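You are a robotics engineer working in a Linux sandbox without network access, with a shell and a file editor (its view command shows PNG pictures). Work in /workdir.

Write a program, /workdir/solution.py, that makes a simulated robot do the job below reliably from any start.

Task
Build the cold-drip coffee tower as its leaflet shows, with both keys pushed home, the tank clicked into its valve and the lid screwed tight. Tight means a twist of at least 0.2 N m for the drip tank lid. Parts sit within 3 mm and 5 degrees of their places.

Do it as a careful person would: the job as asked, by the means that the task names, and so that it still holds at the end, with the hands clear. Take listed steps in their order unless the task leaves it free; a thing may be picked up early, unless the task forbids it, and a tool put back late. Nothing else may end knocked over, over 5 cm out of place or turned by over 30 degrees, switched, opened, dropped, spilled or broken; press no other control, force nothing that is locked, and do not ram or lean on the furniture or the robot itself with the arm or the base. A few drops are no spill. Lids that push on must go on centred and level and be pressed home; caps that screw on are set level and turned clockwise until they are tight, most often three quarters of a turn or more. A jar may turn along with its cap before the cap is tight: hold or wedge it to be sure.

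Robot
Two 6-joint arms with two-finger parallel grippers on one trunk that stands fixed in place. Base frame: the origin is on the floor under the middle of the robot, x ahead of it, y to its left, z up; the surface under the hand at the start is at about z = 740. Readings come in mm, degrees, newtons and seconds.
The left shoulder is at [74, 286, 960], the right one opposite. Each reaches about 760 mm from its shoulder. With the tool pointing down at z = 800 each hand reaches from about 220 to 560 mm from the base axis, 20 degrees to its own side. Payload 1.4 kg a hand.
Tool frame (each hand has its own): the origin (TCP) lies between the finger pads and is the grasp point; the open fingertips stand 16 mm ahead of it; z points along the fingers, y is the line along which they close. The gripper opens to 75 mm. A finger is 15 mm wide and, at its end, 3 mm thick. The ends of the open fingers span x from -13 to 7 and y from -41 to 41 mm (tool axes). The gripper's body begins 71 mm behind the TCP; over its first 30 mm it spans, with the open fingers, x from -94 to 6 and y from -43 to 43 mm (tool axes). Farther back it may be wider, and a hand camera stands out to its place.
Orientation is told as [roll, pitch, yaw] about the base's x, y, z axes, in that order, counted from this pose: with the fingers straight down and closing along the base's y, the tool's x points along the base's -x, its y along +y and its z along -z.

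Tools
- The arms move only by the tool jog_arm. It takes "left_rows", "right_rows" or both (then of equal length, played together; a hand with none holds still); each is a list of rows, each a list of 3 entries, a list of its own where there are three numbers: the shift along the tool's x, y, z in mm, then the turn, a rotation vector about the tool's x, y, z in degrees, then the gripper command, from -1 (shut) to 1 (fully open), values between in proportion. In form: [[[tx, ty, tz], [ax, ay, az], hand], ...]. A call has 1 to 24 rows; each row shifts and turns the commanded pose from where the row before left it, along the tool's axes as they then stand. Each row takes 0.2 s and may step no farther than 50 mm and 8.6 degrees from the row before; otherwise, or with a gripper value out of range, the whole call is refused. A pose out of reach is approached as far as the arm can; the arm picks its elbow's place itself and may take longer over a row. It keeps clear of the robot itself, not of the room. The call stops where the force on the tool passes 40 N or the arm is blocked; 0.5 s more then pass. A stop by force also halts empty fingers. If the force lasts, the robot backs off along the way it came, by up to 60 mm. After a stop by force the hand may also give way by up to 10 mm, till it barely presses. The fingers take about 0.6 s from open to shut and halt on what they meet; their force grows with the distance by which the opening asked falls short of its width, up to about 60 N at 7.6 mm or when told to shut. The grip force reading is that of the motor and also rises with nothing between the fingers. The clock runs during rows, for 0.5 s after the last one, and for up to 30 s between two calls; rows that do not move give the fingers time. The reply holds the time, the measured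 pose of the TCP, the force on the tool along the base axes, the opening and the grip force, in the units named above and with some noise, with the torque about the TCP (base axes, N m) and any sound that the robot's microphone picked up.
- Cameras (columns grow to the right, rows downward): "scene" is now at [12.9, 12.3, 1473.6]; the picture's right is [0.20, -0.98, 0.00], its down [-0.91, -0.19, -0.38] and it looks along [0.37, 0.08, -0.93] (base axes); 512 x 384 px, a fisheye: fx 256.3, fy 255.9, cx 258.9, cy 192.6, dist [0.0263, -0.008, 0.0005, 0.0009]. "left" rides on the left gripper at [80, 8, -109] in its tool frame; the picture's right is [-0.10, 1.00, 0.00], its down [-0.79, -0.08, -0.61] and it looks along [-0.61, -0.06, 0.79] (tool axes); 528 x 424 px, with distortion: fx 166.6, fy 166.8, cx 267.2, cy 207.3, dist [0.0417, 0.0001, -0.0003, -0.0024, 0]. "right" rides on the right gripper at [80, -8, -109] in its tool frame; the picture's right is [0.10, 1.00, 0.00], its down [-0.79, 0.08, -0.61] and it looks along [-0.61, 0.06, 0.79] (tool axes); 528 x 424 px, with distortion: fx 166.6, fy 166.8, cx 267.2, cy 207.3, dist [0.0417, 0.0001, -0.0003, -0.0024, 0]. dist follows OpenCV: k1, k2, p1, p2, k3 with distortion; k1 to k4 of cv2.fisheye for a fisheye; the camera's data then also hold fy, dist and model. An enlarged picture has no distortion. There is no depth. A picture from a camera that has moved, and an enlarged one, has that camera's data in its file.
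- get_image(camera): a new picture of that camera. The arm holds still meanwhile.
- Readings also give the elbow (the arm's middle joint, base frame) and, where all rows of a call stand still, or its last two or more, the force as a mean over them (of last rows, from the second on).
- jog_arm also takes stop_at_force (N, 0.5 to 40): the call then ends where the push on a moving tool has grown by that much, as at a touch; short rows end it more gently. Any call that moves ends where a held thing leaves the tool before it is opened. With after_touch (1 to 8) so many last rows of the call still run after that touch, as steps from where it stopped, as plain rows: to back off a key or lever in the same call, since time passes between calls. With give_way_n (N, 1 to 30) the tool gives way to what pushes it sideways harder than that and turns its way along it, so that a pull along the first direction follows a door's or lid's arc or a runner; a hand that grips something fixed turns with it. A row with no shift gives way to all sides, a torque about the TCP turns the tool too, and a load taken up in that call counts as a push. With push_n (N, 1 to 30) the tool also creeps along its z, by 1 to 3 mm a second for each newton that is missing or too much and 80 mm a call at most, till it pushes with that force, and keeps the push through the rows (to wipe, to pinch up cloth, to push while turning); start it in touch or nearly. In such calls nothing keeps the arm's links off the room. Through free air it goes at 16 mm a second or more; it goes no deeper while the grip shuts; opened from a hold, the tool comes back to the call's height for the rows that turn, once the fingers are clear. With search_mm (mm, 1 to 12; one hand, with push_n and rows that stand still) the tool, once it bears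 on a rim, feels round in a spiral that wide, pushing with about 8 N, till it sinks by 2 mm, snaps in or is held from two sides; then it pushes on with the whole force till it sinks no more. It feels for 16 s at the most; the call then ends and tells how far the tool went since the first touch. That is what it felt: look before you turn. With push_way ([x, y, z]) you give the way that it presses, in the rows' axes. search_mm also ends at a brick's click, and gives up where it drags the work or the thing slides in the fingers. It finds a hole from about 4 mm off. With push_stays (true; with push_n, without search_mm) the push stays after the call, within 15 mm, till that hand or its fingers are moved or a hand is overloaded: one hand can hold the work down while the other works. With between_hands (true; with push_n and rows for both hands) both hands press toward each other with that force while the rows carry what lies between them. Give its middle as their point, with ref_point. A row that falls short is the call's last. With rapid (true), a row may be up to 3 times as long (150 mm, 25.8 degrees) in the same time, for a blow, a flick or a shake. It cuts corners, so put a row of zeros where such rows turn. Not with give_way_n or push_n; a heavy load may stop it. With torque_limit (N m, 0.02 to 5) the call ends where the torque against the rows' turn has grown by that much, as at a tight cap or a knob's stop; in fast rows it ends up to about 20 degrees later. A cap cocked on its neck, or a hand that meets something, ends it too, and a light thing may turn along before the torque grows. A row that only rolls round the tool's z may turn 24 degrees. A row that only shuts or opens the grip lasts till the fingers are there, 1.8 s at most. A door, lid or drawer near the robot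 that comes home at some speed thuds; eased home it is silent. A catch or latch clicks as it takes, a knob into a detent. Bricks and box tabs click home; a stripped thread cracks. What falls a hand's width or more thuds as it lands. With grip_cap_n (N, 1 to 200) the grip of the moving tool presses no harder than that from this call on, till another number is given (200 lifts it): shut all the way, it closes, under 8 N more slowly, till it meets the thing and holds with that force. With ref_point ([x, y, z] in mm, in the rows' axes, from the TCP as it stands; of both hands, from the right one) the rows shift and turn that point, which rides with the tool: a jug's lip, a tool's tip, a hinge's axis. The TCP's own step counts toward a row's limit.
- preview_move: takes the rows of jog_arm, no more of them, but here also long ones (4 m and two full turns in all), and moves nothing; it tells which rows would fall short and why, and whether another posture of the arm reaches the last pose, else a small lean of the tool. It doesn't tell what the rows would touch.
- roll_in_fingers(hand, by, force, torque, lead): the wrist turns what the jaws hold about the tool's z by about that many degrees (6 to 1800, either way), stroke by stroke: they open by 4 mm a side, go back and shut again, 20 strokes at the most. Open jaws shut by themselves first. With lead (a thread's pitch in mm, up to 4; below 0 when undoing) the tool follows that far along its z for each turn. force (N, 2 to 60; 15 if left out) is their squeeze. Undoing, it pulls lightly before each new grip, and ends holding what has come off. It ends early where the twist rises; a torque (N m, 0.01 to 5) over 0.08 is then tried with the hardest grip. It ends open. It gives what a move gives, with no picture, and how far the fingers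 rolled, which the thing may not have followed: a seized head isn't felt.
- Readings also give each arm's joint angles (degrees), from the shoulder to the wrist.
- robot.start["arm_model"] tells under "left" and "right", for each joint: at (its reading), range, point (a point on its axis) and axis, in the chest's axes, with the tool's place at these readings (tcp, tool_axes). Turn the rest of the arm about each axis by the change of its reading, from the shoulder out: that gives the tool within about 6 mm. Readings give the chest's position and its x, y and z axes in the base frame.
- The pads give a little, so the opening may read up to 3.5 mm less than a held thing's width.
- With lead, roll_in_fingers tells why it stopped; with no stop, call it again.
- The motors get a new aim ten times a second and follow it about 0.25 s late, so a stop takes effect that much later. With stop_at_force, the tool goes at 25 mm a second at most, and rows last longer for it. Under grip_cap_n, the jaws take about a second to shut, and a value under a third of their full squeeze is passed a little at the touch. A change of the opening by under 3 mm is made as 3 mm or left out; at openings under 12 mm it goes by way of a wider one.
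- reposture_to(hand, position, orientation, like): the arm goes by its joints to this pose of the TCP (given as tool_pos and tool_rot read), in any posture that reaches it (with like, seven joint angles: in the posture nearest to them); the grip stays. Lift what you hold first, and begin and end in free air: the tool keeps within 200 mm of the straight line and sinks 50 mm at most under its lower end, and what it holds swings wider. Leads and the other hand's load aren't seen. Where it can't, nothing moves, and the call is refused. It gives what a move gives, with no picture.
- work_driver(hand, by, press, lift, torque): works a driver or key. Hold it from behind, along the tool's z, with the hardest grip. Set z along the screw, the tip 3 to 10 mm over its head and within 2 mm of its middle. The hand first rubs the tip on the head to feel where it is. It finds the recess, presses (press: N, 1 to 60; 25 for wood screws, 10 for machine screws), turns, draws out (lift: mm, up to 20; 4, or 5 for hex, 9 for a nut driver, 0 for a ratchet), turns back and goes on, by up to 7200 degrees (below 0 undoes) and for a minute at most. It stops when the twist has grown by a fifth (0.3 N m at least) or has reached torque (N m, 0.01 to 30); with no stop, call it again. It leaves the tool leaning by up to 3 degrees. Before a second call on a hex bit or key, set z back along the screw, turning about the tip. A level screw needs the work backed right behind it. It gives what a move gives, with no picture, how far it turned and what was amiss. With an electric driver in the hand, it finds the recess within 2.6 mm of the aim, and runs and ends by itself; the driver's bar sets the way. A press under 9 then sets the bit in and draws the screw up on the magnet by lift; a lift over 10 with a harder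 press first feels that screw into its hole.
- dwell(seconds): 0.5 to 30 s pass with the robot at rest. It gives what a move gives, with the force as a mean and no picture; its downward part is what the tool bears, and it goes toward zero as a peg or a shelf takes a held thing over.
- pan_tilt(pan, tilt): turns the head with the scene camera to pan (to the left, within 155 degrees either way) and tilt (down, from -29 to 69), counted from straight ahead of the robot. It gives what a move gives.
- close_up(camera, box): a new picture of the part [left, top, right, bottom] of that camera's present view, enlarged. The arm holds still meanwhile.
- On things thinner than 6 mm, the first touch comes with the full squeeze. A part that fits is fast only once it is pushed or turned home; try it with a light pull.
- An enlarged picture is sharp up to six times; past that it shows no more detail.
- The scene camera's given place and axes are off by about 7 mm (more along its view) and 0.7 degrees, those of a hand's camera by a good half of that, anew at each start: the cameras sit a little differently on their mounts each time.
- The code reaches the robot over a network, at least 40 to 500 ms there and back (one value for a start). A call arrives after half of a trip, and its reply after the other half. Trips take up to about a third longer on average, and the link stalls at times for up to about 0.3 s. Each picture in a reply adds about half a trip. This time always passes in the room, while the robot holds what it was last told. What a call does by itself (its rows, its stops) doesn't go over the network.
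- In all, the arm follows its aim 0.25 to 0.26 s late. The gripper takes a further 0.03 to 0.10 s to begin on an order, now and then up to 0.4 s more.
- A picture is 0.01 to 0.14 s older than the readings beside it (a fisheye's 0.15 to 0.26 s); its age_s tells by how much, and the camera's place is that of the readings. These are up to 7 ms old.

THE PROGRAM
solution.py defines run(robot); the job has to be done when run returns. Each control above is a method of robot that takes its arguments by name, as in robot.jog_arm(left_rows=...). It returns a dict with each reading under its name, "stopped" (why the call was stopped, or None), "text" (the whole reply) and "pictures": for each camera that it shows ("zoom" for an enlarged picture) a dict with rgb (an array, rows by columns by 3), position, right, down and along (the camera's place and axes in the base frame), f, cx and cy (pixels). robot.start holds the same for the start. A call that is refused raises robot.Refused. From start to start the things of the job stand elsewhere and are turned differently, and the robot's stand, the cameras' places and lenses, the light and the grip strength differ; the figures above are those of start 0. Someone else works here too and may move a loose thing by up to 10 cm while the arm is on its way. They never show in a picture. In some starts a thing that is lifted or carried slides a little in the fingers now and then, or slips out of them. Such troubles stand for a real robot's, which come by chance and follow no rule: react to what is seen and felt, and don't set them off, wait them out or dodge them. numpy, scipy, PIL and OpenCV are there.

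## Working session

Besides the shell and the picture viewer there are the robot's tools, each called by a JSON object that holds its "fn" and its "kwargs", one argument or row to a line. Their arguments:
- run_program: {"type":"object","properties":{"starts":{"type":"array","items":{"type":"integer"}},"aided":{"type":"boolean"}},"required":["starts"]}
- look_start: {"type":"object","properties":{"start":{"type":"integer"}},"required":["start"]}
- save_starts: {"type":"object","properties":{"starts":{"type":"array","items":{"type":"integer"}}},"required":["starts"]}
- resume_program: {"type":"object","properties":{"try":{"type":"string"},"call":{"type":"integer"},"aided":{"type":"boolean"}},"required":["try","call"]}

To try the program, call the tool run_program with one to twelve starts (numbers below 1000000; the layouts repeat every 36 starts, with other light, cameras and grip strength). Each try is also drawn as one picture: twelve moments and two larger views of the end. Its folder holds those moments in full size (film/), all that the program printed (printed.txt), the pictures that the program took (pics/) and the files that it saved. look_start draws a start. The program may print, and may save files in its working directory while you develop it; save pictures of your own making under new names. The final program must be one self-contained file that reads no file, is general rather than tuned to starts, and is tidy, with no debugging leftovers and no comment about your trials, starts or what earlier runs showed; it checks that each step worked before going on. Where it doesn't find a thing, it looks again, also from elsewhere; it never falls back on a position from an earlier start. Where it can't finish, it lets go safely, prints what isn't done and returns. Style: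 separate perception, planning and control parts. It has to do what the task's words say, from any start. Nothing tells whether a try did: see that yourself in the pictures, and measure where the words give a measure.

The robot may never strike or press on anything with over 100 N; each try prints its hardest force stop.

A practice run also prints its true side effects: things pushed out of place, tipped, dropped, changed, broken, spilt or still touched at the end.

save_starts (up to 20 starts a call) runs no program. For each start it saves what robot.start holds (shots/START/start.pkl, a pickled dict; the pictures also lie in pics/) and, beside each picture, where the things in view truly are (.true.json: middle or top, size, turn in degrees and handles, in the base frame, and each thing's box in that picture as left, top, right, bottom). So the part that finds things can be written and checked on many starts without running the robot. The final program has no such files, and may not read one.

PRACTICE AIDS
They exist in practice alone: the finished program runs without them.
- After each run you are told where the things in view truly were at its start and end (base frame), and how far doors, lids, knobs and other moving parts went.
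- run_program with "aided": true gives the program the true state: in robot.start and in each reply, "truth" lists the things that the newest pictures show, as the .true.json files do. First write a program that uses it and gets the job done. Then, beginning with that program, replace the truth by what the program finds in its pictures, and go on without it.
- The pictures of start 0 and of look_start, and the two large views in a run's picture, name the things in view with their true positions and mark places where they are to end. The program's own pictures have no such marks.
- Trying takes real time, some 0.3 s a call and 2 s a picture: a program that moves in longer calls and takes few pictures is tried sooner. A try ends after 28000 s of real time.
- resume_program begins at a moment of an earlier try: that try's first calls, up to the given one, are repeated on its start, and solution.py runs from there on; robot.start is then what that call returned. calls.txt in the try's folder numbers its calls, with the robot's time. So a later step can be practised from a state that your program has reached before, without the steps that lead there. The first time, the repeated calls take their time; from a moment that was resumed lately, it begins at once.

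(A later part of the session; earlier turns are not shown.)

```bash
cd /workdir; cat src/40_fit.py src/45_find.py
```

```text
# =============================================================================
# Perception: fitting the models to pictures
# =============================================================================

class View:
    """An enlarged picture, free of distortion, and the frame of the camera that took it."""

    DIRECTIONS = 8

    def __init__(self, picture, camera):
        self.rgb, self.camera = picture['rgb'], camera
        self.f, self.centre = float(picture['f']), np.array([picture['cx'], picture['cy']], float)
        self.size = np.array(self.rgb.shape[1::-1])
        self.image = cv2.GaussianBlur(255 * (self.rgb.astype(np.float32) / 255) ** 0.8, (0, 0), 0.8)
        self.dx = cv2.Sobel(self.image, cv2.CV_32F, 1, 0) / 4
        self.dy = cv2.Sobel(self.image, cv2.CV_32F, 0, 1) / 4
        self.grain = max(0.6, float(np.percentile(np.sqrt((self.dx ** 2 + self.dy ** 2).sum(2)), 35)))
        self._distances = None

    def project(self, points):
        local = self.camera.world().local(points)
        return self.centre + self.f * local[..., :2] / np.maximum(local[..., 2:], 1.0)

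    def inside(self, pixels, border=4):
        return ((pixels > border) & (pixels < self.size - 1 - border)).all(-1)

    def distances(self):
        """For each direction, how far every pixel is from an edge that faces that way."""
        if self._distances is None:
            dx, dy = (cv2.GaussianBlur(d, (0, 0), 0.8) for d in (self.dx, self.dy))
            found = cv2.Canny((16 * dx).astype(np.int16), (16 * dy).astype(np.int16),
                              16 * 1.2 * self.grain, 16 * 2.2 * self.grain, L2gradient=True) > 0
            facing = np.arctan2(2 * (dx * dy).sum(2), (dx * dx - dy * dy).sum(2)) / (2 * np.pi)
            self._distances = np.stack([
                cv2.distanceTransform(
                    np.uint8(~(found & (np.abs((facing - k / self.DIRECTIONS + 0.5) % 1 - 0.5) < 0.1))),
                    cv2.DIST_L2, 3) for k in range(self.DIRECTIONS)])
        return self._distances

    def edge_offsets(self, pixels, normals, kinds, reach):
        """How far along its normal each pixel is from the likeliest edge, and how clear that is."""
        span = np.arange(-reach - 3.0, reach + 3.01, 0.5, dtype=np.float32)
        across = np.c_[-normals[:, 1], normals[:, 0]]
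        profile = 0
        for side in (-2.4, -1.2, 0.0, 1.2, 2.4):
            at = np.float32((pixels + side * across)[:, None] + span[:, None] * normals[:, None])
            profile = profile + cv2.remap(self.image, at[..., 0], at[..., 1], cv2.INTER_LINEAR,
                                          borderMode=cv2.BORDER_REPLICATE) / 5
        step = np.linalg.norm(profile[:, 7:-3] - profile[:, 3:-7], axis=2)
        red = profile[..., 0]
        line = 1.5 * (red[:, 5:-5] - (red[:, :-10] + red[:, 10:]) / 2 - np.abs(red[:, :-10] - red[:, 10:]) / 4)
        response = np.where(kinds[:, None] == WHITE_LINE, np.maximum(line, 0), step)
        before, peak, after = response[:, :-2], response[:, 1:-1], response[:, 2:]
        where = span[6:-6] + 0.25 * (before - after) / np.minimum(before - 2 * peak + after, -1e-6)
        clear = peak ** 2 / (peak ** 2 + (2.5 * self.grain) ** 2) * ((peak >= before) & (peak > after))
        worth = clear * (peak + 1e-6) ** 0.25 * np.exp(-0.5 * (span[6:-6] / (0.6 * reach)) ** 2)
        rows, best = np.arange(len(pixels)), worth.argmax(1)
        return np.clip(where[rows, best], -reach, reach), clear[rows, best]


def spread(*sigmas):
    """Columns that span how far a frame may be off: three shifts and three turns in its own axes."""
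    return np.diag(np.array(sigmas, float))[:, np.array(sigmas) > 0]


def rarity(slopes):
    """Weights for edge samples, by which those count more that tell what few others do."""
    leverage = (slopes @ np.linalg.inv(slopes.T @ slopes + 4 * np.eye(slopes.shape[1])) * slopes).sum(1)
    weights = (leverage + 1e-6) ** RARE
    return weights / weights.sum()


RARE = 0.75


class Fit:
    """Moves the free frames until the bodies' edges lie on those of the pictures.

    free maps each frame to its spread; blockers are bodies that only hide things.
    """

    EDGE_NOISE = 1.5

    def __init__(self, views, bodies, free, blockers=()):
        self.views, self.bodies, self.free = list(views), list(bodies), dict(free)
        self.blockers = [b for b in dict.fromkeys(self.bodies + list(blockers)) if not b.shape.glass]
        self.start = {frame: frame.pose for frame in self.free}
        ends = np.cumsum([0] + [s.shape[1] for s in self.free.values()])
        self.slot = {frame: slice(a, b) for frame, a, b in zip(self.free, ends, ends[1:])}
        self.x = np.zeros(ends[-1])
        self.covariance = np.eye(ends[-1])
        self.sets, self.hits = [], []

    def apply(self, x):
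        self.x = x
        for frame, columns in self.free.items():
            frame.pose = self.start[frame].stepped(columns @ x[self.slot[frame]])

    def collect(self, views=None, bodies=None):
        """Lists, for each picture and body, the edge samples that should show."""
        self.sets = []
        for view, body in itertools.product(views or self.views, bodies or self.bodies):
            eye, pose = view.camera.world().p, body.world()
            points, tangents, kinds = body.shape.edges(pose.local(eye))
            world = pose(points)
            keep = np.flatnonzero(view.inside(view.project(world)) & (world[:, 2] > TABLE - 8)
                                  & (view.camera.world().local(world)[:, 2] > 25))
            for other in self.blockers:
                if len(keep):
                    keep = keep[~hidden(other, eye, world[keep], -0.7 if other is body else 0.3)]
            if len(keep):
                self.sets.append((view, body, points[keep], tangents[keep], kinds[keep]))

    def linearise(self, view, body, points, tangents):
        """Pixels and normals of edge samples, and how the pixels move with the unknowns."""
        pose, camera = body.world(), view.camera.world()
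        world = pose(points)
        local = camera.local(world)
        depth = np.maximum(local[:, 2:], 1.0)
        lens = view.f / depth[:, :, None] * (camera.R.T[:2] - (local[:, :2] / depth)[:, :, None] * camera.R.T[2])
        along = unit((lens @ (tangents @ pose.R.T)[:, :, None])[..., 0])
        slopes = np.zeros((len(points), 2, len(self.x)))
        for sign, chain in ((1, body.chain()), (-1, view.camera.chain())):
            for frame in chain:
                if frame in self.free:
                    at = frame.world()
                    swing = np.radians(np.cross((world - at.p)[:, None], lens))
                    slopes[:, :, self.slot[frame]] += sign * np.dstack([lens @ at.R, swing @ at.R]) @ self.free[frame]
        return view.centre + view.f * local[:, :2] / depth, np.c_[-along[:, 1], along[:, 0]], slopes

    def search(self, tries=1200, frames=None, views=None, bodies=None):
        """Finds the rough answer by trying many at once, with ever sharper eyes; for some of it, if that is given."""
        self.collect(views, bodies)
        total = sum(len(s[2]) for s in self.sets)
        if total < 8:
            return self
        parts, across, every, moving = [], [], max(1, total // 350), np.zeros(len(self.x))
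        for frame in frames or self.free:
            moving[self.slot[frame]] = 1
        for view, body, points, tangents, _ in self.sets:
            pixels, normals, slopes = self.linearise(view, body, points[::every], tangents[::every])
            slopes *= moving
            facing = np.round(np.arctan2(normals[:, 1], normals[:, 0]) / np.pi * view.DIRECTIONS)
            parts.append((view, np.float32(pixels), facing.astype(int) % view.DIRECTIONS, np.float32(slopes)))
            across.append((normals[:, :, None] * slopes).sum(1))
        weights = np.split(rarity(np.vstack(across)), np.cumsum([len(rows) for rows in across])[:-1])
        slopes = np.concatenate([p[3] for p in parts]).reshape(-1, len(self.x))
        power, axes = np.linalg.eigh(2 * slopes.T @ slopes / len(slopes))
        swing = np.sqrt(np.maximum(power, 1e-9))
        random = np.random.default_rng(len(slopes))
        blur = float(np.clip(swing.max() / 4, 1.5, 9.0))
        steps = 1.2 * random.standard_normal((2 * tries, len(self.x))) * np.minimum(1, swing / blur) @ axes.T
        steps[0] = 0
        for level in range(7):
            score = -0.004 * ((self.x + steps) ** 2).sum(1)
            for (view, pixels, facing, slope), weight in zip(parts, weights):
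                at = np.rint(pixels[:, :, None] + slope @ np.float32(steps.T)).astype(np.int32)
                far = view.distances()[facing[:, None], at[:, 1].clip(0, view.size[1] - 1),
                                       at[:, 0].clip(0, view.size[0] - 1)]
                score += weight @ (1 / (1 + (far / blur) ** 2))
            best = steps[np.argsort(-score)[:max(6, 60 >> level)]]
            jitter = random.standard_normal((tries, len(self.x))) * np.minimum(0.5, 0.8 * blur / swing) @ axes.T
            steps = np.vstack([best, best[random.integers(len(best), size=tries)]
                               + jitter * random.uniform(0.2, 1.0, (tries, 1))])
            blur = max(1.2, 0.65 * blur)
        self.apply(self.x + best[0] * moving)
        return self

    def refine(self, reaches=(5, 4, 3, 2, 2)):
        """Least squares on the edges nearby; notes how well each body is borne out."""
        for turn, reach in enumerate(reaches):
            if turn in (0, 2):
                self.collect()
            if not self.sets:
                break
            rows = []
            for view, body, points, tangents, kinds in self.sets:
                pixels, normals, slopes = self.linearise(view, body, points, tangents)
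                rows.append(((normals[:, :, None] * slopes).sum(1), *view.edge_offsets(pixels, normals, kinds, reach)))
            slopes, offsets, clear = (np.concatenate(c) for c in zip(*rows))
            step = np.zeros(len(self.x))
            for _ in range(4):
                weight = clear / (1 + ((offsets - slopes @ step) / (0.3 * reach)) ** 2) / self.EDGE_NOISE ** 2
                self.covariance = np.linalg.inv((slopes.T * weight) @ slopes + np.eye(len(step)))
                step = self.covariance @ (slopes.T @ (weight * offsets) - self.x)
            self.apply(self.x + step)
            self.hits = [(view, body, clarity * (np.abs(offset - slope @ step) < 1.3))
                         for (view, body, *_), (slope, offset, clarity) in zip(self.sets, rows)]
        return self

    def seen(self, bodies, views=None):
        """How many edge samples of these bodies should show."""
        return sum(len(hits) for view, body, hits in self.hits if body in bodies and view in (views or self.views))

    def support(self, bodies, views=None):
        """The share of those samples that the pictures bear out."""
        found = sum(hits.sum() for view, body, hits in self.hits if body in bodies and view in (views or self.views))
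        return float(found) / (self.seen(bodies, views) + 5)

    def undo(self):
        self.apply(np.zeros(len(self.x)))


def hidden(body, eye, points, grow):
    """Which points a body hides from an eye; the piece of it that bears the camera hides none."""
    pose = body.world()
    eye, points = pose.local(eye), pose.local(points)
    sight = unit(points - eye)
    result = np.zeros(len(points), bool)
    for solid in body.shape.solids:
        near = np.flatnonzero(np.linalg.norm(np.cross(sight, solid.middle - eye), axis=1) < solid.radius + 2)
        if len(near) and (solid.normals @ eye - solid.offsets).max() > 12:
            result[near] |= solid.hides(eye, points[near], grow)
    return result


# =============================================================================
# Perception: finding things on the table
# =============================================================================

TABLE_COLOUR = np.array([80.0, 130.0, 175.0])


class TableMap(View):
    """Pictures from one viewpoint, redrawn as by a camera there that looks straight down."""

    SCALE = 0.9
    FAR, NEAR, LEFT, RIGHT = 880.0, 130.0, 660.0, -680.0

    def __init__(self, views):
        self.views, self.eye = views, views[0].camera.world().p
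        ys, xs = np.meshgrid(np.arange(self.LEFT, self.RIGHT, -self.SCALE), np.arange(self.FAR, self.NEAR, -self.SCALE))
        self.spots = np.dstack([xs, ys, np.full_like(xs, TABLE)])
        total, weight = np.zeros(self.spots.shape, np.float32), np.zeros(xs.shape, np.float32)
        for view in views:
            at = np.float32(view.project(self.spots))
            share = np.clip(np.minimum(at, view.size - 1 - at).min(2) / 20, 0, 1).astype(np.float32) * view.f ** 2
            share *= view.camera.world().local(self.spots)[..., 2] > 25
            tile = np.float32(cv2.remap(view.rgb, at[..., 0], at[..., 1], cv2.INTER_LINEAR)) + 1
            both = (share > 0) & (weight > 0)
            if both.sum() > 500:
                tile *= np.median(total[both] / weight[both, None] / tile[both], axis=0)
            total += tile * share[..., None]
            weight += share
        self.covered = weight > 0
        rgb = total / np.maximum(weight, 1e-6)[..., None]
        blue = (rgb[..., 2] > 1.3 * rgb[..., 0]) & (rgb[..., 2] > 70)
        if blue.sum() > 500:
            rgb *= TABLE_COLOUR / np.median(rgb[blue], axis=0)
        picture = {'rgb': np.uint8(rgb.clip(0, 255)), 'f': (self.eye[2] - TABLE) / self.SCALE,
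                   'cx': (self.LEFT - self.eye[1]) / self.SCALE, 'cy': (self.FAR - self.eye[0]) / self.SCALE}
        super().__init__(picture, Frame(Pose(self.eye, np.c_[-Y, -X, -Z])))
        self.masks = self.sort_colours()
        self.table, self.foreign = self.outline()

    def sort_colours(self):
        red, green, blue = cv2.split(np.log(cv2.GaussianBlur(np.float32(self.rgb), (0, 0), 1.2) + 4))
        warmth, tint, light = red - blue, green - (red + blue) / 2, np.exp(green)
        masks = {'wood': (warmth > 0.05) & (warmth < 1.1) & (np.abs(tint) < 0.2) & (light < 160),
                 'red': (warmth > 0.5) & (tint < -0.2),
                 'brass': (warmth > 0.4) & (tint > 0.25),
                 'black': (warmth < 0.05) & (light < 72),
                 'pale': (np.abs(warmth) < 0.42) & (light > 125),
                 'blue': (warmth < -0.6) & (light > 60)}
        masks['steel'] = masks['black'] | (np.abs(warmth + 0.25) < 0.3)
        plain, teal = np.float32(masks['blue']), green - blue
        usual = cv2.blur(teal * plain, (151, 151)) / np.maximum(cv2.blur(plain, (151, 151)), 1e-3)
        masks['glass'] = closed((teal > np.minimum(usual + 0.03, -0.2)) & (light > 60), 11)
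        return {name: mask & self.covered for name, mask in masks.items()}

    def outline(self):
        """Masks of the table top and of the big pale things on it."""
        table, foreign = np.zeros((2, *self.covered.shape), np.uint8)
        patches = [c for c in outlines(opened(self.masks['blue'], 21)) if cv2.contourArea(c) > 8000]
        if patches:
            cv2.fillConvexPoly(table, cv2.convexHull(np.vstack(patches)), 1)
        _, labels = cv2.connectedComponents(np.uint8(~closed(self.masks['pale'], 7) & self.covered))
        enclosed = labels != np.bincount(labels[self.masks['blue']], minlength=1).argmax()
        for contour in outlines(opened(closed(enclosed & self.covered, 15), 81)):
            cv2.fillConvexPoly(foreign, cv2.convexHull(contour), 1)
        return table > 0, foreign > 0

    def lookup(self, image, pixels):
        at = np.rint(pixels).astype(int)
        return image[at[..., 1].clip(0, self.size[1] - 1), at[..., 0].clip(0, self.size[0] - 1)]

    def scan(self, kind, rest, taken, near=None):
        """The likeliest poses of a part that rests so, best first; taken masks what is spoken for."""
        shape = SHAPES[kind]
        mask = self.masks[COLOURS[kind]] & ~taken
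        pitch = 4.0 if shape.radius > 80 else 2.5
        upright_round = shape.round and abs(rest[2, 2]) > 0.99
        span = 180 if COLOURS[kind] == 'wood' and kind != 'upright' else 360
        yaws = [0.0] if upright_round else np.arange(0, span, 4.0 if shape.radius > 80 else 10.0)
        spots = self.spots[::round(pitch / self.SCALE), ::round(pitch / self.SCALE)].reshape(-1, 3)
        spots = spots[self.lookup(self.table & ~self.foreign, self.project(spots))]
        if near is not None:
            spots = spots[np.linalg.norm(spots[:, :2] - near[0][:2], axis=1) < near[1]]
        size = max(3, round(np.sort(np.ptp(shape.corners, axis=0))[1] / self.SCALE / 1.5))
        middles = spots + Z * (resting(shape, rest)(shape.middle)[2] - TABLE)
        density = self.lookup(cv2.blur(np.float32(mask), (size, size)), self.project(middles))
        if kind == 'key':
            density *= self.lookup(cv2.blur(np.float32(mask), (61, 61)), self.project(middles)) < 0.45
        spots = spots[density > 0.3]
        cells = np.round(spots[:, 0] / 90) * 100 + np.round(spots[:, 1] / 90)
        found, core = [], shape.core()
        for cell, yaw in itertools.product(np.unique(cells), yaws):
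            here = spots[cells == cell]
            pose = resting(shape, rz(yaw) @ rest, *here[0, :2])
            shifts = here - here[0]
            share = self.lookup(mask, self.slid(pose(core), shifts)).mean(1)
            shifts, share = shifts[share > 0.55], share[share > 0.55]
            if len(shifts):
                score = self.likeness(shape, pose, shifts, 0.7 * pitch / self.SCALE) * np.minimum(share, 0.8)
                found.append((score.max(), pose.shifted(shifts[score.argmax()])))
        best = []
        for _, pose in sorted(found, key=lambda f: -f[0])[:60]:
            if all(np.abs(pose(core) - other(core)).max() > 12 for other in best):
                best.append(pose)
        return best

    def slid(self, points, shifts):
        """The pixels of points for each of many shifts along the table."""
        return self.project(points) - shifts[:, None, 1::-1] * (self.f / (self.eye[2] - points[:, 2:]))

    def likeness(self, shape, pose, shifts, blur):
        points, tangents, _ = shape.edges(pose.local(self.eye))
        every = max(1, len(points) // 90)
        points, tangents = pose(points[::every]), tangents[::every] @ pose.R.T
        along = self.project(points + tangents) - self.project(points)
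        facing = np.round(np.arctan2(along[:, 0], -along[:, 1]) / np.pi * self.DIRECTIONS).astype(int)
        at = np.rint(self.slid(points, shifts)).astype(int).clip(0, self.size - 1)
        far = self.distances()[facing % self.DIRECTIONS, at[..., 1], at[..., 0]]
        return (1 / (1 + (far / blur) ** 2)).mean(1)

    def silhouette(self, body):
        mask = np.zeros(self.covered.shape, np.uint8)
        for solid in body.shape.solids:
            if body.world()(solid.corners)[:, 2].max() < self.eye[2] - 40:
                hull = cv2.convexHull(np.int32(self.project(body.world()(solid.corners)).clip(-4000, 4000)))
                cv2.fillConvexPoly(mask, hull, 1)
        return mask > 0

    def find(self, kind, rests, taken, blockers=(), near=None):
        """The best match for a part as (worth, pose), or (0, None)."""
        best = (0.0, None)
        for rest in rests:
            for pose in self.scan(kind, rest, taken, near)[:10 if kind == 'key' else 5]:
                ground = Frame(Pose(pose(SHAPES[kind].middle)))
                body = Frame(ground.pose.inv() @ pose, ground, SHAPES[kind])
                fit = Fit([self], [body], {ground: spread(3, 3, 4, 1, 1, 5)}, blockers).search(300).refine((3, 2, 2))
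                inside, mask = self.silhouette(body), self.masks[COLOURS[kind]] & ~taken
                rim = grown(inside, 17) & ~grown(inside, 5)
                share, spill = (mask[part].sum() / (part.sum() + 1) for part in (inside, rim))
                worth = fit.support([body]) * min(1.0, share / 0.6) * (1 - spill * (0.25 if body.shape.glass else 1))
                best = max(best, (worth, body.world()), key=lambda b: b[0])
        return best


def outlines(mask):
    return cv2.findContours(np.uint8(mask), cv2.RETR_EXTERNAL, cv2.CHAIN_APPROX_SIMPLE)[0]


def grown(mask, size):
    return cv2.dilate(np.uint8(mask), np.ones((size, size))) > 0


def closed(mask, size):
    return ~grown(~grown(mask, size), size)


def opened(mask, size):
    return ~closed(~mask, size)


class Clutter:
    """Whatever else is on the table, as areas that are taken up to some height."""

    BATTEN, LOW, MIDDLING, TALL = 8.0, 20.0, 80.0, 300.0

    def __init__(self, table_map, parts):
        masks, ahead = table_map.masks, table_map.spots[..., 0]
        explained = np.any([table_map.silhouette(p) for p in parts], axis=0)
        rack = grown(np.any([table_map.silhouette(p) for p in parts if p.name in RACKED], axis=0), 71)
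        unknown = table_map.covered & ~masks['blue'] & ~masks['black'] & (ahead > ahead[table_map.table].min() + 25)
        battens = opened(unknown & rack & ~grown(explained, 5), 3)
        unknown = opened(unknown & ~rack & ~grown(explained, 11), 7)
        coloured = opened(closed(unknown & (masks['wood'] | masks['red'] | masks['brass']), 9), 21)
        big = table_map.foreign & grown(table_map.table, 3)
        tall = big & (ahead > 640)
        tall |= unknown & (cv2.dilate(np.uint8(tall), np.ones((1, 241))) > 0)
        self.layers = [(height, cv2.distanceTransform(np.uint8(~mask), cv2.DIST_L2, 3) * TableMap.SCALE)
                       for height, mask in ((self.BATTEN, battens), (self.LOW, unknown),
                                            (self.MIDDLING, coloured | big), (self.TALL, tall))]
        self.off_table = cv2.distanceTransform(np.uint8(table_map.table), cv2.DIST_L2, 3) * TableMap.SCALE

    def cells(self, points):
        rows, columns = self.off_table.shape
        return (np.clip((TableMap.FAR - points[:, 0]) / TableMap.SCALE, 0, rows - 1).astype(int),
                np.clip((TableMap.LEFT - points[:, 1]) / TableMap.SCALE, 0, columns - 1).astype(int))

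    def gap(self, points):
        cells = self.cells(points)
        return min(np.maximum(away[cells] - 1, points[:, 2] - TABLE - height).min() for height, away in self.layers)

    def free_table(self, points):
        """How much bare table there is round the spots under these points."""
        cells = self.cells(points)
        return min(away[cells].min() for away in [self.off_table] + [away for _, away in self.layers])
```

```bash
cd /workdir; cat src/47_eyes.py src/50_space.py
```

```text
# =============================================================================
# Perception: looking with the robot's cameras
# =============================================================================

def camera_pose(picture):
    left, _, right = np.linalg.svd(np.c_[picture['right'], picture['down'], picture['along']])
    return Pose(picture['position'], left @ right)


def raw_pixels(picture, points):
    """Where points, in a camera's axes, fall in its plain picture."""
    k, off_axis = picture['dist'], np.maximum(np.hypot(points[:, 0], points[:, 1]), 1e-9)
    angle = np.minimum(np.arctan2(off_axis, points[:, 2]), 1.25)
    r = angle if picture['model'] == 'fisheye' else np.tan(angle)
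    r = r * (1 + k[0] * r ** 2 + k[1] * r ** 4)
    return points[:, :2] * (r / off_axis)[:, None] * (picture['f'], picture['fy']) + (picture['cx'], picture['cy'])


class Eyes:
    """Takes pictures and brings the scene up to date with them. A camera is an arm, or None for the head's."""

    FINDING_ORDER = ['base', 'upright', 'upright', 'wide shelf', 'narrow shelf', 'spreader', 'valve', 'lid', 'funnel',
                     'filter', 'tank', 'carafe', 'chamber', 'key', 'key']
    WOBBLE = spread(2, 2, 2, 0.35, 0.35, 0.35)
    SLIDE = spread(4, 0.5, 4, 1.5, 6, 1.5)
    ASKEW = spread(2, 2, 2.5, 2, 2, 2)

    def __init__(self, robot, scene):
        self.robot, self.scene = robot, scene
        self.plain = {arm: robot.start['pictures'][arm.name] for arm in scene.arms}
        self.cameras = {arm: Frame(arm.reading.inv() @ camera_pose(self.plain[arm]), arm.mount) for arm in scene.arms}
        self.head = Frame(Pose())
        self.sightings = {arm: [] for arm in scene.arms}

    def face_table(self):
        self.robot.pan_tilt(pan=0, tilt=60)
        self.plain[None] = self.robot.get_image(camera='scene')['pictures']['scene']
        self.head.pose = Pose(self.plain[None]['position'])
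        self.cameras[None] = Frame(self.head.pose.inv() @ camera_pose(self.plain[None]), self.head)

    def zoom(self, camera, point, radius):
        """An enlarged picture of what is within a radius of a point, or None if the camera faces away from it."""
        plain, frame = self.plain[camera], self.cameras[camera]
        middle = frame.world().local(point)
        pixels = raw_pixels(plain, middle + radius * np.array([X, -X, Y, -Y]))
        half = max(np.ptp(pixels, axis=0).max() / 2, 24)
        low, high = (np.clip(pixels.mean(0) + side * half, 0, plain['rgb'].shape[1::-1]).astype(int) for side in (-1, 1))
        if middle[2] < 30 or (high - low).min() < 0.7 * half:
            return None
        reply = self.robot.close_up(camera=camera.name if camera else 'scene', box=[*low.tolist(), *high.tolist()])
        picture = reply['pictures']['zoom']
        if camera:
            frame = Frame(camera.reading.inv() @ camera_pose(picture), camera.mount)
        return View(picture, frame)

    def map_table(self, camera=None):
        tiles = itertools.product((310, 630), (460, 160, -140, -460))
        return TableMap([view for view in (self.zoom(camera, np.array([x, y, 750.0]), 185) for x, y in tiles) if view])

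    def discover(self):
        """Finds all parts on the table; says whether that worked."""
        scene, table_map = self.scene, self.map_table()
        taken, parts = np.zeros_like(table_map.covered), []
        for kind in self.FINDING_ORDER:
            worth, pose = table_map.find(kind, RESTS[kind][:1], taken, parts)
            if worth < 0.3:
                return False
            parts.append(Frame(pose, shape=SHAPES[kind], name=kind))
            taken |= table_map.silhouette(parts[-1])
        scene.parts, scene.base = parts, parts[0]
        for part in parts:
            self.lay_down(part, RESTS[part.name][0], 8.0 if part.name in RACKED else 0.0)
        self.level_head()
        table_map = TableMap(table_map.views)
        for part in parts[1:]:
            self.refit([table_map], part, spread(5, 5, 0.5, 0.3, 0.3, 2))
        scene.clutter = Clutter(table_map, parts)
        return True

    def strayed(self, views):
        """The loose parts that these pictures don't show where they were."""
        def gone(part):
            start, ground = part.pose, self.ground(part)
            fit = Fit(views, [part], {ground: spread(1.5, 1.5, 0, 0, 0, 1)}, self.scene.bodies()).refine((3, 2))
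            part.parent, part.pose = None, start
            return fit.seen([part]) > 0.25 * len(part.shape.samples) and fit.support([part]) < 0.4

        return [part for part in self.scene.loose() if gone(part)]

    def all_in_place(self):
        """Whether a glance over the table shows everything where it was."""
        views = [self.zoom(None, np.array([450.0, y, 750.0]), 290) for y in (260, -260)]
        return self.check_base() and not self.scene.lost and not self.strayed([view for view in views if view])

    def review(self):
        """Finds the parts anew that have been moved or dropped; those that it can't find stay lost."""
        scene, table_map = self.scene, self.map_table()
        scene.lost += [part for part in self.strayed([table_map]) if part not in scene.lost]
        if not self.check_base():
            scene.lost.insert(0, scene.base)
        self.look_for_lost(table_map)
        if not scene.lost:
            scene.clutter = Clutter(table_map, scene.parts + [b for arm in scene.arms for b in arm.bodies()])

    def look_for_lost(self, table_map):
        scene = self.scene
        for part in list(scene.lost):
            known = [body for body in scene.bodies() if not set(body.chain()) & set(scene.lost)]
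            taken = np.any([table_map.silhouette(body) for body in known if not body.shape.glass], axis=0)
            worth, pose = table_map.find(part.name, RESTS[part.name], taken, known)
            if worth > 0.35:
                part.put(pose)
                scene.lost.remove(part)

    def lay_down(self, part, rest, height):
        """Slides a part along the head camera's line of sight till it rests at a height over the table."""
        eye, middle = self.head.pose.p, part.world()(part.shape.middle)
        pose = resting(part.shape, rz(azimuth((part.world().R @ rest.T)[:, 0])) @ rest).shifted(Z * height)
        share = (pose(part.shape.middle)[2] - eye[2]) / (middle[2] - eye[2])
        part.put(pose.shifted((eye + (middle - eye) * share) * (1, 1, 0)))

    def level_head(self):
        """Corrects the head camera's height and lean by the wooden parts, which lie level at known heights."""
        wood = [part for part in self.scene.parts if COLOURS[part.name] == 'wood']
        views = [self.zoom(None, part.world()(part.shape.middle), part.shape.radius + 15) for part in wood]
        grounds = [self.ground(part) for part in wood]
        free = {self.head: spread(0, 0, 10, 1, 1, 0), **{ground: spread(12, 12, 0.2, 0, 0, 1) for ground in grounds}}
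        Fit([view for view in views if view], wood, free, self.scene.parts).refine((7, 6, 5, 4, 3, 2, 2))
        for part in wood:
            part.attach(None)

    @staticmethod
    def ground(part):
        """Hangs a part on a level frame at its middle, about which a fit can move it."""
        part.attach(Frame(Pose(part.world()(part.shape.middle))))
        return part.parent

    def refit(self, views, part, freedom, wobbling=(), least=0.0):
        """Fits a part that isn't held to pictures, keeps the result if it is borne out, and tells how well it is."""
        parent, ground = part.parent, self.ground(part)
        bodies = self.scene.carried(part)
        fit = Fit(views, bodies, {ground: freedom, **{arm.tool: self.WOBBLE for arm in wobbling}}, self.scene.bodies())
        support = fit.search().refine().support(bodies)
        if support < least:
            fit.undo()
        part.attach(parent)
        return support

    def sight_base(self, arm):
        """Learns more of an arm's errors from where its camera sees the base; says whether it saw it."""
        base = self.scene.base
        view = self.zoom(arm, base.world()(24 * Z), 135)
        slopes = arm.slopes(arm.q, arm.lag)
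        doubt = np.linalg.cholesky(slopes @ arm.covariance @ slopes.T + self.WOBBLE ** 2 / 4)
        for tries in (2000, 5000) if view else ():
            fit = Fit([view], [base], {arm.mount: doubt}, self.scene.bodies())
            fit.search(tries).search().refine((8, 6, 4, 3, 2, 2))
            seen_at = arm.mount.world()
            fit.undo()
            if fit.support([base]) > 0.65 and fit.seen([base]) > 120:
                noise = doubt @ fit.covariance @ doubt.T + np.diag([0.3, 0.3, 0.3, 0.04, 0.04, 0.04]) ** 2
                self.sightings[arm].append((arm.q, arm.lag, seen_at, noise))
                arm.calibrate(self.sightings[arm])
                return True
        return False

    def check_base(self):
        """Follows small shifts of the tower; says whether it is still about where it was."""
        base = self.scene.base
        view = self.zoom(None, base.world()(24 * Z), 130)
        ground = self.ground(base)
        fit = Fit([view], [base], {ground: spread(3, 3, 0, 0, 0, 1.5)}, self.scene.bodies()).search().refine()
        found = fit.support([base]) > 0.55
        if not found:
            fit.undo()
        base.attach(None)
        return found or fit.seen([base]) < 80

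    def sight(self, arm, part):
        """Fixes a loose part in relation to a hand that hovers before it; says whether it was there."""
        reach = min(part.shape.radius, 90) + 22
        view = self.zoom(arm, part.world()(part.shape.middle), reach)
        if view is None:
            return False
        unsure = 4.0 if part.name in ('tank', 'chamber') else 0.5
        support = self.refit([view], part, spread(4, 4, unsure, unsure, unsure, 4), [arm], 0.4)
        arm.trim()
        return support >= 0.4

    def check_grip(self, arm, loosely=1.0):
        """Finds how a hand holds its part, and tells how well that is borne out."""
        bodies = self.scene.carried(arm.grip)
        view = self.zoom(arm, arm.tool.pose(Z * 12), min(arm.held.shape.radius + 25, 85))
        fit = Fit([view], bodies, {arm.grip: self.SLIDE * loosely}, self.scene.bodies()).search(2000).refine()
        if fit.support(bodies) < 0.35:
            fit.undo()
        arm.regrip()
        return fit.support(bodies)

    def gauge(self, arm, hosts, point, radius, helper=None):
        """Fixes the part in a hand in relation to its hosts; tells how well each of the two is borne out."""
        held = self.scene.carried(arm.grip)
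        views = self.views_of(point, radius, [arm] + ([helper] if helper else []))
        free = {**{frame: self.WOBBLE / 1.3 for frame in views}, arm.tool: self.WOBBLE, arm.grip: self.SLIDE / 2}
        head = self.head.pose
        fit = Fit(views.values(), held + hosts, free, self.scene.bodies())
        for frame, view in views.items():
            fit.search(600, [frame], [view], [host for host in hosts if frame not in host.chain()])
        fit.search(1000, [arm.grip] + ([] if arm.tool in views else [arm.tool]), bodies=held)
        fit.refine((5, 4, 3, 3, 2, 2))
        self.head.pose = head
        for hand in self.scene.arms:
            hand.trim()
        arm.regrip()
        return fit.support(held), fit.support(hosts)

    def views_of(self, point, radius, arms):
        """Pictures of a place from these arms and from the head, by the frames that bear the cameras."""
        views = {arm.tool if arm else self.head: self.zoom(arm, point, radius) for arm in [*arms, None]}
        return {frame: view for frame, view in views.items() if view}

    def inspect(self, arms, part, hosts, point, radius):
        """Finds how a part that was let go lies on its hosts, and tells how well that is borne out."""
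        views = self.views_of(point, radius, arms)
        bodies, head = self.scene.carried(part), self.head.pose
        fit = Fit(views.values(), bodies + hosts, {part: self.ASKEW, **dict.fromkeys(views, self.WOBBLE / 1.3)},
                  self.scene.bodies())
        for frame, view in views.items():
            fit.search(600, [frame], [view], hosts)
        fit.search(1000, [part], bodies=bodies).refine((5, 4, 3, 3, 2, 2))
        self.head.pose = head
        for arm in arms:
            arm.trim()
        return fit.support(bodies)


# =============================================================================
# Planning: free room and routes
# =============================================================================

def gap_between(pose_a, a, pose_b, b, enough=40.0):
    """The room between two shapes, negative where they overlap, and told only up to enough."""
    link, gap = pose_b.inv() @ pose_a, enough
    if b.distance(link(a.middle)) - a.radius < enough:
        for points, shape in ((link(a.cloud), b), (link.local(b.cloud), a)):
            points = points[(np.abs(points - shape.middle) < shape.half + max(gap, 0.0)).all(1)]
            if len(points):
                gap = min(gap, shape.distance(points).min())
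    return gap


def hand_pieces(side, tool, opening):
    """The palm and the fingers at a pose of the tool, as (pose, shape)."""
    return [(tool, PALMS[side])] + [(tool @ Pose(Y * sign * opening / 2), shape) for sign, shape in zip((1, -1), FINGERS)]


def arm_pieces(arm, q, opening):
    return hand_pieces(arm.side, arm.place(q), opening) + list(zip(arm.limb_poses(q), LIMBS))


def backed(tool, distance):
    return tool @ Pose(-Z * distance)


def posture_cost(q):
    return max(0.0, 18 - joint_room(q)) / 6 + max(0.0, -q[1]) / 12 + (np.abs(q[3:] - (0, 90, 0)) / 110).sum() ** 2 / 2


class Space:
    """The room that an arm has while everything else stands still.

    Gaps are told less what each piece needs for itself: the palm needs more than a fingertip.
    """

    PALM_NEEDS, LIMB_NEEDS, TIP_SPARES = 3.0, 4.0, 3.0

    def __init__(self, scene, arm, without=(), extra=(), enough=40.0, height_counts=1.0):
        self.scene, self.arm, self.enough, self.height_counts = scene, arm, enough, height_counts
        left_out = arm.bodies() + scene.carried(arm.tool) + list(without)
        self.things = [(b.world(), b.shape) for b in scene.bodies() if b not in left_out] + list(extra)
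        self.middles = np.array([pose(shape.middle) for pose, shape in self.things])
        self.axes = np.array([pose.R for pose, _ in self.things])
        self.halves = np.array([shape.half for _, shape in self.things])

    def gap_of(self, pose, shape, enough, spare=0.0):
        """The gap round one shape; spare is added to its height over the table and the clutter."""
        points = pose(shape.cloud) + Z * spare
        gap = min(enough, (points[:, 2].min() - TABLE) * self.height_counts)
        if self.scene.clutter is not None:
            gap = min(gap, self.scene.clutter.gap(points))
        offsets = pose(shape.middle) - self.middles
        turns = np.abs(pose.R.T @ self.axes)
        bounds = np.maximum((np.abs((offsets[:, None] @ self.axes)[:, 0]) - self.halves - shape.half @ turns).max(1),
                            (np.abs(offsets @ pose.R) - shape.half - (turns @ self.halves[..., None])[..., 0]).max(1))
        for k in np.argsort(bounds):
            if bounds[k] >= gap or gap < 0:
                break
            if self.things[k][1] is not TRUNK or shape not in LIMBS[:2]:
                gap = min(gap, gap_between(pose, shape, *self.things[k], gap))
        return gap

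    def gap(self, q, opening, load=()):
        """The least gap of the arm at these angles; load lists (pose in the tool, shape) of what it holds."""
        if joint_room(q) < 2 or q[1] < -22:
            return -99.0
        tool, limbs = self.arm.place(q), self.arm.limb_poses(q)
        palm, *fingers = hand_pieces(self.arm.side, tool, opening)
        checks = [(*palm, 0.0, self.PALM_NEEDS)] + [(*finger, self.TIP_SPARES, 0.0) for finger in fingers]
        checks += [(tool @ pose, shape, 0.0, 0.0) for pose, shape in load]
        checks += [(pose, shape, 0.0, self.LIMB_NEEDS) for pose, shape in zip(limbs, LIMBS)]
        gap = gap_between(*palm, limbs[0], LIMBS[0], self.enough)
        for pose, shape, spare, needs in checks:
            if gap < 0:
                break
            gap = min(gap, self.gap_of(pose, shape, gap + needs, spare) - needs)
        return gap

    def gap_along(self, poses, opening, load=()):
        gap = self.enough
        for pose in poses:
            if gap >= 0:
                gap = min(gap, self.gap(self.arm.solve(pose), opening, load))
        return gap


class Router:
    """Finds ways through joint space for an arm with what it now holds."""

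    LEVERS = np.array([9.0, 9.0, 8.0, 6.0, 4.5, 3.0])
    WANTED_GAP = 22.0

    def __init__(self, scene, arm, opening):
        self.arm, self.opening, self.space = arm, opening, Space(scene, arm, height_counts=0.35)
        self.load = [(arm.tool.pose.inv() @ p.world(), p.shape) for p in scene.carried(arm.tool)]
        self.random = np.random.default_rng(0)
        self.ends, self.wanted = [], self.WANTED_GAP

    def length(self, a, b):
        return np.linalg.norm((a - b) * self.LEVERS, axis=-1)

    def gap(self, q):
        return self.space.gap(q, self.opening, self.load)

    def needed(self, q):
        """The gap to keep: close to the ends of a route, little more than they have themselves."""
        return min([self.wanted] + [gap - 1.5 + 0.06 * self.length(q, end) for end, gap in self.ends])

    def advance(self, a, b, limit=1e9):
        """How far the straight way from a to b is free, as the last angles on it."""
        total, done, last = max(self.length(a, b), 1e-6), 0.0, a
        step = 8.0
        while done < min(total, limit):
            done = min(done + step, total)
            q = a + (b - a) * (done / total)
            gap = self.gap(q)
            if gap < self.needed(q):
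                break
            last, step = q, max(7.0, 1.2 * gap)
        return b if last is not a and self.length(last, b) < 1e-6 else last

    def route(self, start, goal):
        """The corners of a free way from start to goal."""
        self.ends = [(q, self.gap(q)) for q in (start, goal)]
        if self.ends[1][1] < -50:
            raise Trouble('a pose is out of reach')
        for self.wanted, tries in ((self.WANTED_GAP, 150), (12.0, 500), (6.0, 2500)):
            path = [start, goal] if self.advance(start, goal) is goal else self.connect(start, goal, tries)
            if path:
                return self.shorten(path)
        raise Trouble('there is no free way for the %s arm' % self.arm.name)

    def sample(self, start, goal):
        """Angles near those on the straight way, most often with the hand raised or drawn toward the shoulder."""
        q = start + (goal - start) * self.random.choice([0, 1, self.random.random()])
        scale, tool = self.random.choice([0.3, 1.0, 2.0]), self.arm.place(q)
        inward = unit((self.arm.foot - tool.p) * (1, 1, 0))
        drift = 70 * Z + 20 * inward if self.random.random() < 0.5 else 30 * Z + 80 * inward
        moved = self.arm.solve(tool.shifted(self.random.normal(drift, 45) * scale))
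        q = q if joint_room(moved) < 2 else moved
        return np.clip(q + self.random.normal(0, (8, 5, 6, 12, 12, 15)) * scale, JOINT_LOW + 3, JOINT_HIGH - 3)

    def connect(self, start, goal, tries):
        """Grows a tree from each end till they meet."""
        trees = [[[start]], [[goal]]]
        for turn in range(tries):
            target, branches = self.sample(start, goal), []
            for tree, limit in ((trees[turn % 2], 260.0), (trees[1 - turn % 2], 1e9)):
                branch = min(tree, key=lambda b: self.length(b[-1], target))
                reached = self.advance(branch[-1], target, limit)
                if reached is branch[-1]:
                    break
                tree.append(branch + [reached])
                branches.append(tree[-1])
                if len(branches) == 2 and reached is target:
                    path = branches[0] + branches[1][-2::-1]
                    return path if turn % 2 == 0 else path[::-1]
                target = reached
        return None

    def shorten(self, path):
        for _ in range(2 if len(path) > 2 else 0):
            path = [a + (b - a) * share for a, b in zip(path, path[1:]) for share in (0, 0.5)] + path[-1:]
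            k = 0
            while k < len(path) - 2:
                for far in range(len(path) - 1, k + 1, -1):
                    if self.advance(path[k], path[far]) is path[far]:
                        del path[k + 1:far]
                        break
                k += 1
            path = path[::-1]
        return path

    def steps(self, path):
        """The way in steps of one row each: short ones where there is little room, and at the corners."""
        steps = []
        for a, b in zip(path, path[1:]):
            total, done = self.length(a, b), 0.0
            while done < total:
                gap = self.gap(a + (b - a) * (done / total))
                done = min(total, done + float(np.clip(min(1.5 * gap, 12 + 0.5 * min(done, total - done)), 9, 42)))
                steps.append(a + (b - a) * (done / total))
        return steps


def viewpoints(arm, target, distances, count):
    """Angles of an arm, at random, at which its camera has a point in clear view beside the fingers."""
    found = []
    limits = [distances, (-120, 120), (12, 80), (-3, 20), (-25, 25), (-35, 35)]
    for distance, heading, dip, ahead, aside, roll in np.random.default_rng(2).uniform(*zip(*limits), (count, 6)):
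        looking = rz(heading) @ ry(dip - 90) @ DOWN @ rz(roll)
        R = looking @ rx(aside) @ ry(ahead)
        q = arm.solve(Pose(target - looking[:, 2] * distance - R @ arm.lens, R))
        if joint_room(q) > 6 and q[1] > -12:
            found.append(q)
    return found


def calibration_tour(scene, arm, count):
    """Postures as unlike as can be, from all of which the arm's camera sees the base."""
    space, target = Space(scene, arm, enough=60.0), scene.base.world()(24 * Z)
    choices = [q for q in viewpoints(arm, target, (230, 400), 900) if q[2] < 140 and space.gap(q, OPEN) > 55]
    choices = np.array([q for q in choices if arm.place(q)(arm.lens)[2] > 880])
    chosen = [int(np.argmin(np.abs(choices - np.median(choices, axis=0)).sum(1)))]
    while len(chosen) < min(count, len(choices)):
        chosen.append(int(np.linalg.norm(choices[:, None] - choices[chosen], axis=2).min(1).argmax()))
    tour = [choices[chosen.pop(0)]]
    while chosen:
        tour.append(choices[chosen.pop(int(np.argmin(np.abs(choices[chosen] - tour[-1]).sum(1))))])
    return tour


def lookout(scene, arm, points, eyes, extra=()):
    """Angles at which an arm's camera sees these points best, and from another side than these eyes do.

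    It keeps clear of the extra (pose, shape) as well.
    """
    target, options = points.mean(0), []
    blockers = [b for b in scene.bodies() if b not in arm.bodies() and not b.shape.glass]
    for q in viewpoints(arm, target, (170, 340), 2000):
        eye = arm.place(q)(arm.lens)
        sight = unit(target - eye)
        alike = max([abs(sight @ unit(target - other)) for other in eyes], default=0.0)
        options.append((norm(target - eye) / 100 + 2 * alike ** 2 + 2 * abs(sight[2] + 0.45) + posture_cost(q) / 3, q, eye))
    space, best = Space(scene, arm, extra=extra), (math.inf, None)
    for cost, q, eye in sorted(options, key=lambda o: o[0]):
        if cost < best[0] and space.gap(q, OPEN) > 26:
            cost += 6 * np.any([hidden(body, eye, points, -0.5) for body in blockers], axis=0).mean()
            best = min(best, (cost, q), key=lambda b: b[0])
    return best[1]
```

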